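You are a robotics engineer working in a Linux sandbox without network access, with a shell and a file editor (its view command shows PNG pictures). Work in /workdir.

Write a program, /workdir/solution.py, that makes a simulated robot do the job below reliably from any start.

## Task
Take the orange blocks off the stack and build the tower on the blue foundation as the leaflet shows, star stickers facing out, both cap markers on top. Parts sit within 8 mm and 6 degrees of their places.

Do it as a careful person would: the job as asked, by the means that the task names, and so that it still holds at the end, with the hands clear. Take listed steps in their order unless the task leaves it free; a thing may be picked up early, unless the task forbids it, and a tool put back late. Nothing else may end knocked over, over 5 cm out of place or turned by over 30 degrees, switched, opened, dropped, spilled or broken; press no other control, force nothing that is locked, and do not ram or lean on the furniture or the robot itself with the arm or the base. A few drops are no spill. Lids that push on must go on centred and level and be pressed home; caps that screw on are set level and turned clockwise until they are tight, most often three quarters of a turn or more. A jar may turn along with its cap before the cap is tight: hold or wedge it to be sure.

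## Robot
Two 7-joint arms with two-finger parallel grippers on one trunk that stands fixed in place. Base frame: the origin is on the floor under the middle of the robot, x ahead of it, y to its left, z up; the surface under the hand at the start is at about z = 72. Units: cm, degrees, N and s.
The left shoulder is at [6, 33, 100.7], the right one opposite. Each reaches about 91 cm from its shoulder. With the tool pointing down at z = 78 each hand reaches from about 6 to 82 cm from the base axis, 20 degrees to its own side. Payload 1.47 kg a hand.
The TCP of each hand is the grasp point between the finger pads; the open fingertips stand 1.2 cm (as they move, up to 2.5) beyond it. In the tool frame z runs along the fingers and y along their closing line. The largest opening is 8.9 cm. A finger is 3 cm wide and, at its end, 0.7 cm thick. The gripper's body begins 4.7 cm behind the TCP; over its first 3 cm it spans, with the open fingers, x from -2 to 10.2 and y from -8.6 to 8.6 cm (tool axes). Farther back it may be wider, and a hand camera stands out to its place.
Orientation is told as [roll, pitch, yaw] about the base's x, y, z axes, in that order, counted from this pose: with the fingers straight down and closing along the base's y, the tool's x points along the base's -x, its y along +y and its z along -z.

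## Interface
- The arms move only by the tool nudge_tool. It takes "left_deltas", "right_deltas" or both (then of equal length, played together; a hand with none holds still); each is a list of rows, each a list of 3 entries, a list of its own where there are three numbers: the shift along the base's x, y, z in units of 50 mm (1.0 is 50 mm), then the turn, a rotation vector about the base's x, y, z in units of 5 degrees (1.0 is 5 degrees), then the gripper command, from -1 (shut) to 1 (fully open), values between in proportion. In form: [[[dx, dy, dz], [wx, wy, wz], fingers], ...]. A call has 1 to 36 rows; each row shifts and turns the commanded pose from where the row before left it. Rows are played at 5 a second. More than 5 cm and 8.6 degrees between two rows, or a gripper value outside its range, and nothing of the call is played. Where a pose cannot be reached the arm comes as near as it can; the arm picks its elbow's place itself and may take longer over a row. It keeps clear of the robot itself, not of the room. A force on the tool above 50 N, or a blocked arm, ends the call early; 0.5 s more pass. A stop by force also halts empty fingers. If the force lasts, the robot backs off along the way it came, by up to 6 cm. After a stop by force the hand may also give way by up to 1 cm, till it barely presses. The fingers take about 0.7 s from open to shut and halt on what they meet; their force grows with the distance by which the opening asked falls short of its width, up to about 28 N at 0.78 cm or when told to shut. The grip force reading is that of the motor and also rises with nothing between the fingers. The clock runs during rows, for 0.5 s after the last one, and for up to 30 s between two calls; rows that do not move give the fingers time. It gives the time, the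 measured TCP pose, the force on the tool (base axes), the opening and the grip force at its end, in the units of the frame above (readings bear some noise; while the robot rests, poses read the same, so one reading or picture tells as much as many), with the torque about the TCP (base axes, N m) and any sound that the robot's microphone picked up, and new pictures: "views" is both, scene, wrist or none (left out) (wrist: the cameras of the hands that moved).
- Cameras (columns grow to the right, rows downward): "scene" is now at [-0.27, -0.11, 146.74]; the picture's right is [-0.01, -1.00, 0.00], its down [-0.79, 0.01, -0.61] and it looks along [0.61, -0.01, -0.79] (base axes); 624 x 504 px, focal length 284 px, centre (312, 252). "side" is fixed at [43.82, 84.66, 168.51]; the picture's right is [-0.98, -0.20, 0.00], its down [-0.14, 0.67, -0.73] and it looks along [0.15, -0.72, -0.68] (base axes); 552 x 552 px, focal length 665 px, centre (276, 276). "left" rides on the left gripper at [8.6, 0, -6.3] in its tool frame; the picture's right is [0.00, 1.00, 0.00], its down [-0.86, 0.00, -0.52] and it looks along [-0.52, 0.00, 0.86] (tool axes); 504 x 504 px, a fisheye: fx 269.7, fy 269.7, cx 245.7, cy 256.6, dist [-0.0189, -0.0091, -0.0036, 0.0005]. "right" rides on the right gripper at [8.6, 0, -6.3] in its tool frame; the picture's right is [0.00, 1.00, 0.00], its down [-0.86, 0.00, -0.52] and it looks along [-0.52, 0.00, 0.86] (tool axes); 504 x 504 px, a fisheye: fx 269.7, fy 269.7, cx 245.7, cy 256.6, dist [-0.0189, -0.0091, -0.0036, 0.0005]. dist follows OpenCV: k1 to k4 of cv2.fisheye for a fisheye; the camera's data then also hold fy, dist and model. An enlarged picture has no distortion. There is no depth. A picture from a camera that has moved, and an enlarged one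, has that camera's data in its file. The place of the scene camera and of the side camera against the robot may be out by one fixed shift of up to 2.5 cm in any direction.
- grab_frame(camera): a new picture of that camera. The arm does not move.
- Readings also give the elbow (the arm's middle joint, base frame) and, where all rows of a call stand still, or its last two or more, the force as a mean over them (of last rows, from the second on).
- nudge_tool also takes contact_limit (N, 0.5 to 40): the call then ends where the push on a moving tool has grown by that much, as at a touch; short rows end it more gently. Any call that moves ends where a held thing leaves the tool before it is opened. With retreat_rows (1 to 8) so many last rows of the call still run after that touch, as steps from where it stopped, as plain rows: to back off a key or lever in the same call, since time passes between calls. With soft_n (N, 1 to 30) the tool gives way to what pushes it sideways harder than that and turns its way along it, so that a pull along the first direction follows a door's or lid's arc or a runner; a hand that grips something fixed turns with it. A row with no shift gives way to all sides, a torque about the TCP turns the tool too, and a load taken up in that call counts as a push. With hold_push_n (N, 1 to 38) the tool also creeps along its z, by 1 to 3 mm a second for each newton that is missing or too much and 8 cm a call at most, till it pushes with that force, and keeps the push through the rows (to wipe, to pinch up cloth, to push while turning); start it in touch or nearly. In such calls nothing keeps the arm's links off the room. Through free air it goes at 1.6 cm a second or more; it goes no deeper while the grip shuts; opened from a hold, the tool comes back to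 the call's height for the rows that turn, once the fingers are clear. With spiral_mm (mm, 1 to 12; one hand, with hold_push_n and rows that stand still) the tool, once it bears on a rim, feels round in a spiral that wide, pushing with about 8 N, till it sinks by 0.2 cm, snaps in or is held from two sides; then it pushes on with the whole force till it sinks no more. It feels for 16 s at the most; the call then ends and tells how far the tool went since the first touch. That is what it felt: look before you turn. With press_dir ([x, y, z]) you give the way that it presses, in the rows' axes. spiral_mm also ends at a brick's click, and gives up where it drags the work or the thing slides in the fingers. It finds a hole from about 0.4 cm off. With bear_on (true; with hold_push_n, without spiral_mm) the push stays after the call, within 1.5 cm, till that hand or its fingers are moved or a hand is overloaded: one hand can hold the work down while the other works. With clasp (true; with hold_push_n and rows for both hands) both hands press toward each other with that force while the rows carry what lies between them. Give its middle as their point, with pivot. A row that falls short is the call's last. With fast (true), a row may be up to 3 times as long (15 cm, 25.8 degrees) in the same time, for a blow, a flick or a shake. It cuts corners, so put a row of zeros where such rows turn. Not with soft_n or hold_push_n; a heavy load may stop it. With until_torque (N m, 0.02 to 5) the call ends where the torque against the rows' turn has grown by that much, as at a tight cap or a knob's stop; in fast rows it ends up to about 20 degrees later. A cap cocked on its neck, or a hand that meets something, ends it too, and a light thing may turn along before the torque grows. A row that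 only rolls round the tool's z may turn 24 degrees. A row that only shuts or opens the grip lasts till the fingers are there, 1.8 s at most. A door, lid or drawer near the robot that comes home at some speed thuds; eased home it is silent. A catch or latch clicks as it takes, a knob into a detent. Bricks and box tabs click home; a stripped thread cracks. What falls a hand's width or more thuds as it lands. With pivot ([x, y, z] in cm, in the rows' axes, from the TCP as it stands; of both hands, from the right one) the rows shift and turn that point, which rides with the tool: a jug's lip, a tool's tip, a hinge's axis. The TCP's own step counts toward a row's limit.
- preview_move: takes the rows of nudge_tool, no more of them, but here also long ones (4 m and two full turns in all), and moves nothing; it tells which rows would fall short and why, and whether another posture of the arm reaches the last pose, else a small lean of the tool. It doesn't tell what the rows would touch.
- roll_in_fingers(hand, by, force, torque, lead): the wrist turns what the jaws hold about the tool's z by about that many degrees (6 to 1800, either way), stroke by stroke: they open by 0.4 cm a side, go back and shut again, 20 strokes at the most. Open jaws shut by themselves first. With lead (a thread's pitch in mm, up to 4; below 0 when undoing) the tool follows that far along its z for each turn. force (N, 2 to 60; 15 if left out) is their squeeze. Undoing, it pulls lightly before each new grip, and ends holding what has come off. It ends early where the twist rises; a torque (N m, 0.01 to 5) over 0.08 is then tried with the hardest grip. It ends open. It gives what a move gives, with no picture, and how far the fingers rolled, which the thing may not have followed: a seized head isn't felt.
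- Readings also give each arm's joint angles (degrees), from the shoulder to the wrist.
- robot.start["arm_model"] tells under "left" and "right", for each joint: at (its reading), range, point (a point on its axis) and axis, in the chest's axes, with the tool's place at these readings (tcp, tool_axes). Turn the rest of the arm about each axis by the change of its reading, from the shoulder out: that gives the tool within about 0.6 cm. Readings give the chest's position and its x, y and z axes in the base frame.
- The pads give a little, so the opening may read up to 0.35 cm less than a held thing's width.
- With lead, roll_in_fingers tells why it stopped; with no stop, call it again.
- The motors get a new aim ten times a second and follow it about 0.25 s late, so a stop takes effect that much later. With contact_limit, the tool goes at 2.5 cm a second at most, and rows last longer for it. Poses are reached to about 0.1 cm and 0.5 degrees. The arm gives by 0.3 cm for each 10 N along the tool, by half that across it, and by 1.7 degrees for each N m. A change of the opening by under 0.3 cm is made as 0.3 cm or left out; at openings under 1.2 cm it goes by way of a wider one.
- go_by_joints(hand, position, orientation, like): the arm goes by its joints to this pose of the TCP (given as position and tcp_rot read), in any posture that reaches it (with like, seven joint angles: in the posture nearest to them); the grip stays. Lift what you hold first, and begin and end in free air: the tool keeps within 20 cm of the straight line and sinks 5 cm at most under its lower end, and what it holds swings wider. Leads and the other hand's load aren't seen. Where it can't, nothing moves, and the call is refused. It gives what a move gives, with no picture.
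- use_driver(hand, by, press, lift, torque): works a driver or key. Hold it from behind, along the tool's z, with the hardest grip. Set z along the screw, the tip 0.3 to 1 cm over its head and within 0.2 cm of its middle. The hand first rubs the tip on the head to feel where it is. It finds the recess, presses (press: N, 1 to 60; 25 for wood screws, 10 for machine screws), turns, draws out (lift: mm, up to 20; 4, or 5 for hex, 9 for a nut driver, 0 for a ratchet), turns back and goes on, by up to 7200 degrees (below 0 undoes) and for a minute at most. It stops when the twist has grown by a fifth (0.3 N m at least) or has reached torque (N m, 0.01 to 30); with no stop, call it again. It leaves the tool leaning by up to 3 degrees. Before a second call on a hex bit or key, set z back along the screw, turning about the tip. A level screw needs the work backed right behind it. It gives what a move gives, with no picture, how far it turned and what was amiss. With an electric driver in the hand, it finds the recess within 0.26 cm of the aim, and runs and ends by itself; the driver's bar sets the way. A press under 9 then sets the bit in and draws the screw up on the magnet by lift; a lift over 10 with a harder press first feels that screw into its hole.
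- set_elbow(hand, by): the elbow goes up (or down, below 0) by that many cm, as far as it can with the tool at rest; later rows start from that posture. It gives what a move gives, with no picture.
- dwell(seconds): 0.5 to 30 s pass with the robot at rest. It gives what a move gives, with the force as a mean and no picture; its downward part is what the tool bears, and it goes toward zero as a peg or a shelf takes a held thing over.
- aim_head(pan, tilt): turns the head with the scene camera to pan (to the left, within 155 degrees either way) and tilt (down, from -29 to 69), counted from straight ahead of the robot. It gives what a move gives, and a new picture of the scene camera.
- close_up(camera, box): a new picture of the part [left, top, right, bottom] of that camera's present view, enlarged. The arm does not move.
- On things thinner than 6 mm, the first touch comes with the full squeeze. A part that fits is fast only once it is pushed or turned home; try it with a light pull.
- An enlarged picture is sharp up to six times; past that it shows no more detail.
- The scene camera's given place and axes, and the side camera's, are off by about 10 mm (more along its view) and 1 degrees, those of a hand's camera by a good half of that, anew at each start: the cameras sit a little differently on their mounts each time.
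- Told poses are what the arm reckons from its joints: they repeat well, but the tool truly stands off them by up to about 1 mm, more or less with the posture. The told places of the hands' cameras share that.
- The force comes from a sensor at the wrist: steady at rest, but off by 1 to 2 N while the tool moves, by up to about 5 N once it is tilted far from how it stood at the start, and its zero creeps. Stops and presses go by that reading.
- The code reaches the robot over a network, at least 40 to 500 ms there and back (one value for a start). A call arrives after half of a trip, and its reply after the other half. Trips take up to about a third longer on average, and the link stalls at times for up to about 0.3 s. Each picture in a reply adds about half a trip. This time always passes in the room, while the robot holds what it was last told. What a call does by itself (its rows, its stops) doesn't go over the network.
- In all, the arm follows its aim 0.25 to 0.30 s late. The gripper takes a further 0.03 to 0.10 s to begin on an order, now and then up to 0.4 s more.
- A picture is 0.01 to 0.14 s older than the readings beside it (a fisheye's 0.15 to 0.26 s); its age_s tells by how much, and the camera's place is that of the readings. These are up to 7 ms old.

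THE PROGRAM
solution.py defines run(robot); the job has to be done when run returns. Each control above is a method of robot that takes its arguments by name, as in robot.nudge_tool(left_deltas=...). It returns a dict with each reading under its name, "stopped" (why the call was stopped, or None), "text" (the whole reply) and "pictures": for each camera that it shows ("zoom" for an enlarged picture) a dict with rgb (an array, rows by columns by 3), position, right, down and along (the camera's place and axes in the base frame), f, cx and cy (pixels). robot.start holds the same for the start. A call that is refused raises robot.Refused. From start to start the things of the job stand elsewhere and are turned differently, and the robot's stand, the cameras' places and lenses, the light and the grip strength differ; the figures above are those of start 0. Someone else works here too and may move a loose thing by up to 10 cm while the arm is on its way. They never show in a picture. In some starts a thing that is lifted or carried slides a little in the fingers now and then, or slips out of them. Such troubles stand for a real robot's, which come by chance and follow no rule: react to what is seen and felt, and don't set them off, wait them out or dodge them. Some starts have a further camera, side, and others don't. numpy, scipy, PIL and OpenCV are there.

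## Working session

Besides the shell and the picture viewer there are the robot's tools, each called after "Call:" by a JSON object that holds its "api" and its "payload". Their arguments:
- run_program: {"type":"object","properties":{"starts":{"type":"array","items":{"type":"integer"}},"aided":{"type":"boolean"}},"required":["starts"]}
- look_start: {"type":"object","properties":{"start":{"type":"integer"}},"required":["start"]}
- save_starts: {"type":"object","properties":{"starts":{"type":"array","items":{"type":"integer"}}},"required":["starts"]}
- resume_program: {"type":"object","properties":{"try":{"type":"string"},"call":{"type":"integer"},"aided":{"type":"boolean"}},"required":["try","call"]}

Start 0 reads:
t: 0.0
left_position: [33.67, 61.93, 115.44]
left_tcp_rot: [0.0, 0.0, -0.1]
left_contact_force: [0.0, 0.0, 0.0]
left_torque: [0.0, 0.0, 0.0]
left_finger_gap: 8.89
left_gripper_force: 0.1
left_joint angles: [-40.0, -12.7, -5.3, 99.4, -1.2, 93.3, 134.7]
left_elbow: [4.61, 32.49, 130.4]
right_position: [42.8, -17.39, 107.33]
right_tcp_rot: [0.0, 0.1, 0.1]
right_contact_force: [0.0, 0.0, 0.0]
right_torque: [0.0, 0.0, 0.0]
right_finger_gap: 8.89
right_gripper_force: 0.0
right_joint angles: [72.8, -21.4, -41.1, 114.8, -14.0, 82.0, -144.4]
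right_elbow: [7.23, -40.71, 129.41]
chest position: [0.0, -0.0, 100.7]
chest axes: [[1.0, 0.0, 0.0], [0.0, 1.0, 0.0], [0.0, 0.0, 1.0]]
head pan, tilt: [-0.6, 52.3]
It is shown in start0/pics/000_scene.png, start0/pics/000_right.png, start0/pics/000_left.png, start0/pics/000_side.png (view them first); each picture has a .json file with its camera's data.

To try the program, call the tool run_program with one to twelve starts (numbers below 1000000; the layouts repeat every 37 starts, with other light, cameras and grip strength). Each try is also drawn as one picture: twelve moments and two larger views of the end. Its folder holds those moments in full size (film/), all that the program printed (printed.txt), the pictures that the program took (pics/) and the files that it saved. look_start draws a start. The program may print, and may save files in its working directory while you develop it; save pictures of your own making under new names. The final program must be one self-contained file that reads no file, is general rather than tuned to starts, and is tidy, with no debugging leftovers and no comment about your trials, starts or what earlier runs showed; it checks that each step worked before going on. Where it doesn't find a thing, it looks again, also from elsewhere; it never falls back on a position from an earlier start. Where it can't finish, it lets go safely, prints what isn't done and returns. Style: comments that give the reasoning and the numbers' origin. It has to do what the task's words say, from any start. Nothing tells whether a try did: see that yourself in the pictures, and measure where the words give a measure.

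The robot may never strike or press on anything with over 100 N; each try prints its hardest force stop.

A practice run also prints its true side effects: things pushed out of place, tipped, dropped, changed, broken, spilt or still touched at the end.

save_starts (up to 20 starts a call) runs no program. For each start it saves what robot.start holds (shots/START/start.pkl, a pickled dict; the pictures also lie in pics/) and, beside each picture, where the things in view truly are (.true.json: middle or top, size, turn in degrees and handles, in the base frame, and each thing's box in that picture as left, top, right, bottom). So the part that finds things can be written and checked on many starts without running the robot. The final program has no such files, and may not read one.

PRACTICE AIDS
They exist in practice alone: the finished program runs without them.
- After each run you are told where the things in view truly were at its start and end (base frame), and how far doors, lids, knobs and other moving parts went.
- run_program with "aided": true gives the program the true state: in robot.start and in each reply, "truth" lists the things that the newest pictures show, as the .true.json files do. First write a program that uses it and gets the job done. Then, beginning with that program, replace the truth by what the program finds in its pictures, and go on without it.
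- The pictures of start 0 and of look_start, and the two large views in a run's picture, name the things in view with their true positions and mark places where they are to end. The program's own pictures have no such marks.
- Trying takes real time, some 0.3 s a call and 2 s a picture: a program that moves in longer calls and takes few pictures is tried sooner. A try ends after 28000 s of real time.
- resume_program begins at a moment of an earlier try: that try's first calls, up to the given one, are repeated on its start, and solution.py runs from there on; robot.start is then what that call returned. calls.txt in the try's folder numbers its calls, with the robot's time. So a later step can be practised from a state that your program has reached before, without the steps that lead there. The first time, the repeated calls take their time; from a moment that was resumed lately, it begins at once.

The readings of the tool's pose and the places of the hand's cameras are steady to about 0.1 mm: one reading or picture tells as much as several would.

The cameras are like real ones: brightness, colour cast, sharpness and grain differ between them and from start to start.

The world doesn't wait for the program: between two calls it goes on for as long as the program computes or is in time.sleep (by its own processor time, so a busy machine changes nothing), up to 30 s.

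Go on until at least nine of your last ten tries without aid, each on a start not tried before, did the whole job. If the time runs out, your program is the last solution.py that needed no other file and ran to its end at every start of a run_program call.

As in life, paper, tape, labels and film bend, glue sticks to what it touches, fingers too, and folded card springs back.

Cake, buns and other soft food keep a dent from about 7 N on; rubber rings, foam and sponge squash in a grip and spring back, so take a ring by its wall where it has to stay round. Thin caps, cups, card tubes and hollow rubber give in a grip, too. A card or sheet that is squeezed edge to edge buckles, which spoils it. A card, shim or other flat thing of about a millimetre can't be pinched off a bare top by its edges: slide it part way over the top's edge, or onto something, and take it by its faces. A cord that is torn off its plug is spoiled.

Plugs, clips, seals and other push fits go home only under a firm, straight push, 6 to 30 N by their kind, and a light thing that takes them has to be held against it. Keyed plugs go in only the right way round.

```bash
cd /workdir; ls -laR . | head -60; nproc; free -g; python3 -c "import cv2, numpy, scipy; print(cv2.__version__, numpy.__version__, scipy.__version__)"; python3 --version
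```

```text
.:
total 16
drwxr-xr-x  4 agent agent 4096 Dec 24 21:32 .
drwxr-xr-x 22 root  root  4096 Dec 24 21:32 ..
drwxr-xr-x  2 agent agent 4096 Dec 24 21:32 pics
drwxr-xr-x  3 agent agent 4096 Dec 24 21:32 start0

./pics:
total 8
drwxr-xr-x 2 agent agent 4096 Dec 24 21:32 .
drwxr-xr-x 4 agent agent 4096 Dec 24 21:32 ..

./start0:
total 12
drwxr-xr-x 3 agent agent 4096 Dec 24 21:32 .
drwxr-xr-x 4 agent agent 4096 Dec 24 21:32 ..
drwxr-xr-x 2 agent agent 4096 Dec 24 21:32 pics

./start0/pics:
total 1568
drwxr-xr-x 2 agent agent   4096 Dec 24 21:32 .
drwxr-xr-x 3 agent agent   4096 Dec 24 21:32 ..
-rw-r--r-- 1 agent agent    272 Jan  1  1970 000_left.json
-rw-r--r-- 1 agent agent 383383 Jan  1  1970 000_left.png
-rw-r--r-- 1 agent agent    269 Jan  1  1970 000_right.json
-rw-r--r-- 1 agent agent 309480 Jan  1  1970 000_right.png
-rw-r--r-- 1 agent agent    195 Jan  1  1970 000_scene.json
-rw-r--r-- 1 agent agent 421335 Jan  1  1970 000_scene.png
-rw-r--r-- 1 agent agent    197 Jan  1  1970 000_side.json
-rw-r--r-- 1 agent agent 459395 Jan  1  1970 000_side.png
2
               total        used        free      shared  buff/cache   available
Mem:               3           0           3           0           0           3
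Swap:              0           0           0
4.12.0 2.3.5 1.16.1
Python 3.13.15
```

View /workdir/start0/pics/000_scene.png

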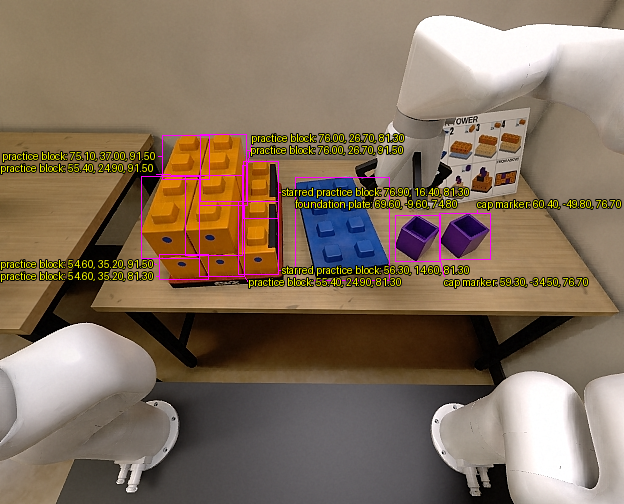

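View /workdir/start0/pics/000_right.png

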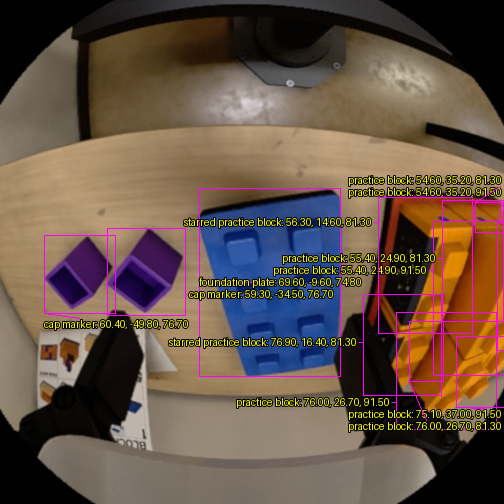

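View /workdir/start0/pics/000_left.png

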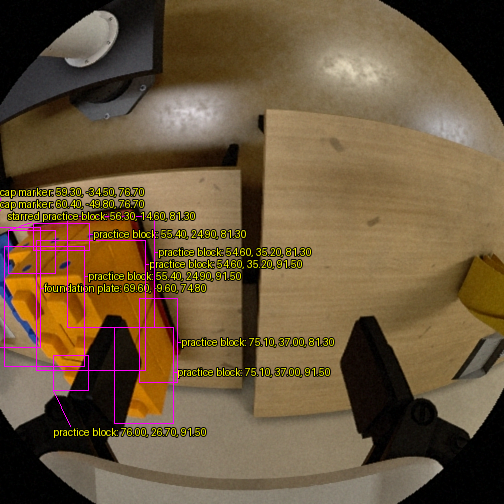

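View /workdir/start0/pics/000_side.png

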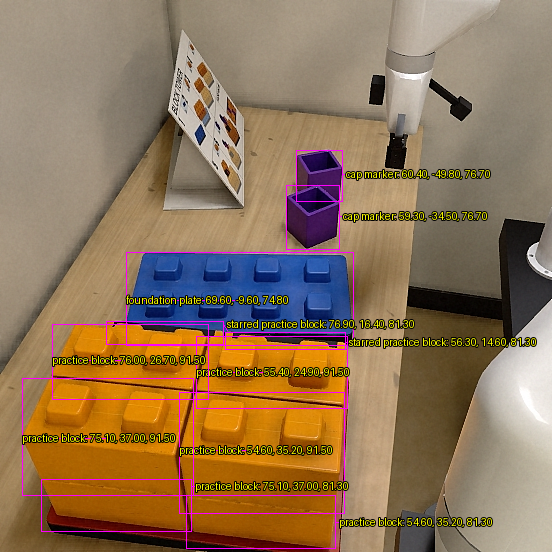

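Call:
{"api": "save_starts", "payload": {"starts": [0,1,2,3,4,5,6,7,8,9,10,11,12,13,14,15,16,17,18,19]}}

```text
shots/0: start.pkl, pics/000_scene.true.json, pics/000_right.true.json, pics/000_left.true.json, pics/000_side.true.json
shots/1: start.pkl, pics/000_scene.true.json, pics/000_right.true.json, pics/000_left.true.json, pics/000_side.true.json
shots/2: start.pkl, pics/000_scene.true.json, pics/000_right.true.json, pics/000_left.true.json, pics/000_side.true.json
shots/3: start.pkl, pics/000_scene.true.json, pics/000_right.true.json, pics/000_left.true.json, pics/000_side.true.json
shots/4: start.pkl, pics/000_scene.true.json, pics/000_right.true.json, pics/000_left.true.json, pics/000_side.true.json
shots/5: start.pkl, pics/000_scene.true.json, pics/000_right.true.json, pics/000_left.true.json, pics/000_side.true.json
shots/6: start.pkl, pics/000_scene.true.json, pics/000_right.true.json, pics/000_left.true.json, pics/000_side.true.json
shots/7: start.pkl, pics/000_scene.true.json, pics/000_right.true.json, pics/000_left.true.json, pics/000_side.true.json
shots/8: start.pkl, pics/000_scene.true.json, pics/000_right.true.json, pics/000_left.true.json, pics/000_side.true.json
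shots/9: start.pkl, pics/000_scene.true.json, pics/000_right.true.json, pics/000_left.true.json, pics/000_side.true.json
shots/10: start.pkl, pics/000_scene.true.json, pics/000_right.true.json, pics/000_left.true.json, pics/000_side.true.json
shots/11: start.pkl, pics/000_scene.true.json, pics/000_right.true.json, pics/000_left.true.json, pics/000_side.true.json
shots/12: start.pkl, pics/000_scene.true.json, pics/000_right.true.json, pics/000_left.true.json, pics/000_side.true.json
shots/13: start.pkl, pics/000_scene.true.json, pics/000_right.true.json, pics/000_left.true.json, pics/000_side.true.json
shots/14: start.pkl, pics/000_scene.true.json, pics/000_right.true.json, pics/000_left.true.json, pics/000_side.true.json
shots/15: start.pkl, pics/000_scene.true.json, pics/000_right.true.json, pics/000_left.true.json, pics/000_side.true.json
shots/16: start.pkl, pics/000_scene.true.json, pics/000_right.true.json, pics/000_left.true.json, pics/000_side.true.json
shots/17: start.pkl, pics/000_scene.true.json, pics/000_right.true.json, pics/000_left.true.json, pics/000_side.true.json
shots/18: start.pkl, pics/000_scene.true.json, pics/000_right.true.json, pics/000_left.true.json, pics/000_side.true.json
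shots/19: start.pkl, pics/000_scene.true.json, pics/000_right.true.json, pics/000_left.true.json, pics/000_side.true.json
```

```bash
cd /workdir; cat start0/pics/*.json; ls shots shots/0 shots/0/pics
```

```text
{"position": [25.02, 61.83, 121.69], "right": [0.0022, 1.0, 0.0006], "down": [0.8561, -0.0021, 0.5168], "along": [0.5168, -0.0007, -0.8561], "f": 269.7, "cx": 245.7, "cy": 256.6, "fy": 269.7, "dist": [-0.0189, -0.0091, -0.0036, 0.0005], "model": "fisheye", "age_s": 0.234}{"position": [34.23, -17.4, 113.5], "right": [-0.0014, 1.0, -0.0003], "down": [0.857, 0.0014, 0.5152], "along": [0.5152, 0.0004, -0.857], "f": 269.7, "cx": 245.7, "cy": 256.6, "fy": 269.7, "dist": [-0.0189, -0.0091, -0.0036, 0.0005], "model": "fisheye", "age_s": 0.218}{"position": [-0.27, -0.11, 146.74], "right": [-0.0111, -0.9999, 0.0], "down": [-0.791, 0.0088, -0.6117], "along": [0.6117, -0.0068, -0.7911], "f": 283.6, "cx": 312.0, "cy": 252.0, "age_s": 0.13}{"position": [43.82, 84.66, 168.51], "right": [-0.9791, -0.2033, 0.0], "down": [-0.1387, 0.6676, -0.7315], "along": [0.1487, -0.7162, -0.6819], "f": 664.7, "cx": 276.0, "cy": 276.0, "age_s": 0.121}shots:
0
1
10
11
12
13
14
15
16
17
18
19
2
3
4
5
6
7
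8
9

shots/0:
pics
start.pkl

shots/0/pics:
000_left.json
000_left.png
000_left.true.json
000_right.json
000_right.png
000_right.true.json
000_scene.json
000_scene.png
000_scene.true.json
000_side.json
000_side.png
000_side.true.json
```

```bash
cd /workdir; cat shots/0/pics/000_scene.true.json; echo; python3 -c "
import pickle
s=pickle.load(open('shots/0/start.pkl','rb'))
for k,v in s.items():
    if k=='pictures':
        for c,p in v.items(): print(c,{a:(b.shape if hasattr(b,'shape') else b) for a,b in p.items()})
    else: print(k,':',v)
"
```

```text
{"time_s": 0.0, "things": [{"name": "foundation plate", "centre": [69.6, -9.6, 74.8], "size": [43.7, 23.0, 5.5], "yaw": 11.0, "tilt": 0, "foot_top_z": [72.0, 77.5], "box": [295, 177, 389, 280]}, {"name": "practice block", "centre": [55.4, 24.9, 91.5], "size": [10.1, 20.3, 12.7], "yaw": -85.0, "tilt": 0, "foot_top_z": [85.2, 97.9], "box": [185, 175, 242, 255]}, {"name": "practice block", "centre": [76.0, 26.7, 91.5], "size": [10.1, 20.3, 12.7], "yaw": -85.0, "tilt": 0, "foot_top_z": [85.2, 97.9], "box": [200, 134, 246, 201]}, {"name": "practice block", "centre": [54.6, 35.2, 91.5], "size": [10.1, 20.3, 12.7], "yaw": -85.0, "tilt": 0, "foot_top_z": [85.2, 97.9], "box": [141, 176, 199, 258]}, {"name": "practice block", "centre": [75.1, 37.0, 91.5], "size": [10.1, 20.3, 12.7], "yaw": -85.0, "tilt": 0, "foot_top_z": [85.2, 97.9], "box": [162, 135, 209, 179]}, {"name": "practice block", "centre": [55.4, 24.9, 81.3], "size": [10.1, 20.3, 12.7], "yaw": -85.0, "tilt": 0, "foot_top_z": [75.0, 87.7], "box": [199, 205, 244, 276]}, {"name": "practice block", "centre": [76.0, 26.7, 81.3], "size": [10.1, 20.3, 12.7], "yaw": -85.0, "tilt": 0, "foot_top_z": [75.0, 87.7], "box": [242, 165, 247, 205]}, {"name": "practice block", "centre":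 [54.6, 35.2, 81.3], "size": [10.1, 20.3, 12.7], "yaw": -85.0, "tilt": 0, "foot_top_z": [75.0, 87.7], "box": [159, 254, 208, 279]}, {"name": "practice block", "centre": [75.1, 37.0, 81.3], "size": [10.1, 20.3, 12.7], "yaw": -85.0, "tilt": 0, "foot_top_z": [75.0, 87.7]}, {"name": "starred practice block", "centre": [56.3, 14.6, 81.3], "size": [10.1, 20.3, 12.7], "yaw": -85.0, "tilt": 0, "foot_top_z": [75.0, 87.7], "box": [238, 201, 278, 274]}, {"name": "starred practice block", "centre": [76.9, 16.4, 81.3], "size": [10.1, 20.3, 12.7], "yaw": -85.0, "tilt": 0, "foot_top_z": [75.0, 87.7], "box": [243, 161, 278, 218]}, {"name": "cap marker", "centre": [60.4, -49.8, 76.7], "size": [8.6, 8.6, 9.4], "yaw": 119.0, "tilt": 0, "foot_top_z": [72.0, 81.4], "box": [439, 213, 490, 259]}, {"name": "cap marker", "centre": [59.3, -34.5, 76.7], "size": [8.6, 8.6, 9.4], "yaw": 44.0, "tilt": 0, "foot_top_z": [72.0, 81.4], "box": [395, 215, 440, 261]}]}
stopped : None
text : t: 0.0
left_position: [33.67, 61.93, 115.44]
left_tcp_rot: [0.0, 0.0, -0.1]
left_contact_force: [0.0, 0.0, 0.0]
left_torque: [0.0, 0.0, 0.0]
left_finger_gap: 8.89
left_gripper_force: 0.1
left_joint angles: [-40.0, -12.7, -5.3, 99.4, -1.2, 93.3, 134.7]
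left_elbow: [4.61, 32.49, 130.4]
right_position: [42.8, -17.39, 107.33]
right_tcp_rot: [0.0, 0.1, 0.1]
right_contact_force: [0.0, 0.0, 0.0]
right_torque: [0.0, 0.0, 0.0]
right_finger_gap: 8.89
right_gripper_force: 0.0
right_joint angles: [72.8, -21.4, -41.1, 114.8, -14.0, 82.0, -144.4]
right_elbow: [7.23, -40.71, 129.41]
chest position: [0.0, -0.0, 100.7]
chest axes: [[1.0, 0.0, 0.0], [0.0, 1.0, 0.0], [0.0, 0.0, 1.0]]
head pan, tilt: [-0.6, 52.3]
t : 0.0
left_position : [33.67, 61.93, 115.44]
left_tcp_rot : [0.0, 0.0, -0.1]
left_contact_force : [0.0, 0.0, 0.0]
left_torque : [0.0, 0.0, 0.0]
left_finger_gap : 8.89
left_gripper_force : 0.1
left_joint angles : [-40.0, -12.7, -5.3, 99.4, -1.2, 93.3, 134.7]
left_elbow : [4.61, 32.49, 130.4]
right_position : [42.8, -17.39, 107.33]
right_tcp_rot : [0.0, 0.1, 0.1]
right_contact_force : [0.0, 0.0, 0.0]
right_torque : [0.0, 0.0, 0.0]
right_finger_gap : 8.89
right_gripper_force : 0.0
right_joint angles : [72.8, -21.4, -41.1, 114.8, -14.0, 82.0, -144.4]
right_elbow : [7.23, -40.71, 129.41]
chest position : [0.0, -0.0, 100.7]
chest axes : [[1.0, 0.0, 0.0], [0.0, 1.0, 0.0], [0.0, 0.0, 1.0]]
head pan, tilt : [-0.6, 52.3]
scene {'position': (3,), 'right': (3,), 'down': (3,), 'along': (3,), 'f': 283.6, 'cx': 312.0, 'cy': 252.0, 'age_s': 0.13, 'rgb': (504, 624, 3)}
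right {'position': (3,), 'right': (3,), 'down': (3,), 'along': (3,), 'f': 269.7, 'cx': 245.7, 'cy': 256.6, 'fy': 269.7, 'dist': (4,), 'model': 'fisheye', 'age_s': 0.218, 'rgb': (504, 504, 3)}
left {'position': (3,), 'right': (3,), 'down': (3,), 'along': (3,), 'f': 269.7, 'cx': 245.7, 'cy': 256.6, 'fy': 269.7, 'dist': (4,), 'model': 'fisheye', 'age_s': 0.234, 'rgb': (504, 504, 3)}
side {'position': (3,), 'right': (3,), 'down': (3,), 'along': (3,), 'f': 664.7, 'cx': 276.0, 'cy': 276.0, 'age_s': 0.121, 'rgb': (552, 552, 3)}
arm_model : {'left': {'at': [-39.98, -12.74, -5.27, 99.43, -1.19, 93.27, 134.71], 'range': [[-175.0, 175.0], [-116.0, 118.0], [-175.0, 175.0], [-3.0, 181.0], [-175.0, 175.0], [-95.0, 178.0], [-175.0, 175.0]], 'point': [[6.0, 33.0, 0.0], [6.0, 33.0, 0.0], [1.05, 28.85, 28.58], [4.65, 32.49, 29.73], [28.32, 56.55, 39.41], [28.32, 56.55, 39.41], [33.67, 61.95, 29.71]], 'axis': [[0.0, 0.0, -1.0], [-0.6426, 0.7662, 0.0], [0.169, 0.1417, -0.9754], [-0.7085, 0.7054, -0.0203], [-0.7036, -0.7083, -0.0568], [-0.7095, 0.7047, 0.0004], [0.0005, -0.0001, 1.0]], 'slides': [False, False, False, False, False, False, False], 'tcp': [33.67, 61.95, 14.73], 'tool_axes': [[-1.0, 0.0016, 0.0005], [0.0016, 1.0, 0.0001], [-0.0005, 0.0001, -1.0]]}, 'right': {'at': [72.82, -21.43, -41.1, 114.83, -13.99, 82.03, -144.36], 'range': [[-175.0, 175.0], [-116.0, 118.0], [-175.0, 175.0], [-3.0, 181.0], [-175.0, 175.0], [-95.0, 178.0], [-175.0, 175.0]], 'point': [[6.0, -33.0, 0.0], [6.0, -33.0, 0.0], [2.84, -43.23, 27.27], [7.22, -40.73, 28.72], [36.7, -21.82, 31.33], [36.7, -21.82, 31.33], [42.84, -17.38, 21.61]], 'axis': [[0.0, 0.0, 1.0], [-0.9554, 0.2953, 0.0], [-0.1079, -0.3491, 0.9308], [-0.5393, 0.8072, 0.2402], [0.8033, 0.5787, -0.141], [-0.5844, 0.8115, 0.001], [-0.0026, -0.0006,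 -1.0]], 'slides': [False, False, False, False, False, False, False], 'tcp': [42.8, -17.39, 6.63], 'tool_axes': [[-1.0, -0.002, 0.0026], [-0.002, 1.0, -0.0006], [-0.0026, -0.0006, -1.0]]}}
```

Call:
{"api": "save_starts", "payload": {"starts": [20,21,22,23,24,25,26,27,28,29,30,31,32,33,34,35,36]}}

```text
shots/20: start.pkl, pics/000_scene.true.json, pics/000_right.true.json, pics/000_left.true.json, pics/000_side.true.json
shots/21: start.pkl, pics/000_scene.true.json, pics/000_right.true.json, pics/000_left.true.json, pics/000_side.true.json
shots/22: start.pkl, pics/000_scene.true.json, pics/000_right.true.json, pics/000_left.true.json, pics/000_side.true.json
shots/23: start.pkl, pics/000_scene.true.json, pics/000_right.true.json, pics/000_left.true.json, pics/000_side.true.json
shots/24: start.pkl, pics/000_scene.true.json, pics/000_right.true.json, pics/000_left.true.json, pics/000_side.true.json
shots/25: start.pkl, pics/000_scene.true.json, pics/000_right.true.json, pics/000_left.true.json, pics/000_side.true.json
shots/26: start.pkl, pics/000_scene.true.json, pics/000_right.true.json, pics/000_left.true.json, pics/000_side.true.json
shots/27: start.pkl, pics/000_scene.true.json, pics/000_right.true.json, pics/000_left.true.json, pics/000_side.true.json
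shots/28: start.pkl, pics/000_scene.true.json, pics/000_right.true.json, pics/000_left.true.json, pics/000_side.true.json
shots/29: start.pkl, pics/000_scene.true.json, pics/000_right.true.json, pics/000_left.true.json, pics/000_side.true.json
shots/30: start.pkl, pics/000_scene.true.json, pics/000_right.true.json, pics/000_left.true.json, pics/000_side.true.json
shots/31: start.pkl, pics/000_scene.true.json, pics/000_right.true.json, pics/000_left.true.json, pics/000_side.true.json
shots/32: start.pkl, pics/000_scene.true.json, pics/000_right.true.json, pics/000_left.true.json, pics/000_side.true.json
shots/33: start.pkl, pics/000_scene.true.json, pics/000_right.true.json, pics/000_left.true.json, pics/000_side.true.json
shots/34: start.pkl, pics/000_scene.true.json, pics/000_right.true.json, pics/000_left.true.json, pics/000_side.true.json
shots/35: start.pkl, pics/000_scene.true.json, pics/000_right.true.json, pics/000_left.true.json, pics/000_side.true.json
shots/36: start.pkl, pics/000_scene.true.json, pics/000_right.true.json, pics/000_left.true.json, pics/000_side.true.json
```

```bash
cd /workdir; mkdir -p v; cat > sheet.py <<'E'
import pickle,cv2,numpy as np,sys,json
def load(i): return pickle.load(open(f'shots/{i}/start.pkl','rb'))
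for k in range(0,37,12):
    ims=[]
    for i in range(k,k+12):
        if i>36: ims.append(np.zeros((330,624,3),np.uint8)); continue
        s=load(i); im=s['pictures']['scene']['rgb'][20:350].copy()
        cv2.putText(im,str(i),(5,25),0,0.9,(255,0,0),2); ims.append(im)
    rows=[np.hstack(ims[r*3:r*3+3]) for r in range(4)]
    cv2.imwrite(f'v/sheet{k}.png',np.vstack(rows)[...,::-1])
for i in range(37):
    s=load(i)
    T={}
    import glob
    things=[]
    for f in glob.glob(f'shots/{i}/pics/*.true.json'):
        for t in json.load(open(f))['things']:
            key=(t['name'],tuple(t['centre']))
            T[key]=t
    print('==',i,list(s['pictures']),s['left_position'],s['right_position'],s['head pan, tilt'],s['chest position'])
    for k,t in sorted(T.items()):
        print('   ',t['name'],t['centre'],t['yaw'],t['tilt'], t['size'] if 'block' not in t['name'] else '')
E
python3 sheet.py > v/all.txt; head -120 v/all.txt
```

```text
== 0 ['scene', 'right', 'left', 'side'] [33.67, 61.93, 115.44] [42.8, -17.39, 107.33] [-0.6, 52.3] [0.0, -0.0, 100.7]
    cap marker [59.3, -34.5, 76.7] 44.0 0 [8.6, 8.6, 9.4]
    cap marker [60.4, -49.8, 76.7] 119.0 0 [8.6, 8.6, 9.4]
    foundation plate [69.6, -9.6, 74.8] 11.0 0 [43.7, 23.0, 5.5]
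    practice block [54.6, 35.2, 81.3] -85.0 0 
    practice block [54.6, 35.2, 91.5] -85.0 0 
    practice block [55.4, 24.9, 81.3] -85.0 0 
    practice block [55.4, 24.9, 91.5] -85.0 0 
    practice block [75.1, 37.0, 81.3] -85.0 0 
    practice block [75.1, 37.0, 91.5] -85.0 0 
    practice block [76.0, 26.7, 81.3] -85.0 0 
    practice block [76.0, 26.7, 91.5] -85.0 0 
    starred practice block [56.3, 14.6, 81.3] -85.0 0 
    starred practice block [76.9, 16.4, 81.3] -85.0 0 Traceback (most recent call last):
  File "/workdir/sheet.py", line 20, in <module>
    print('==',i,list(s['pictures']),s['left_position'],s['right_position'],s['head pan, tilt'],s['chest position'])
                                                                            ~^^^^^^^^^^^^^^^^^^
KeyError: 'head pan, tilt'
```

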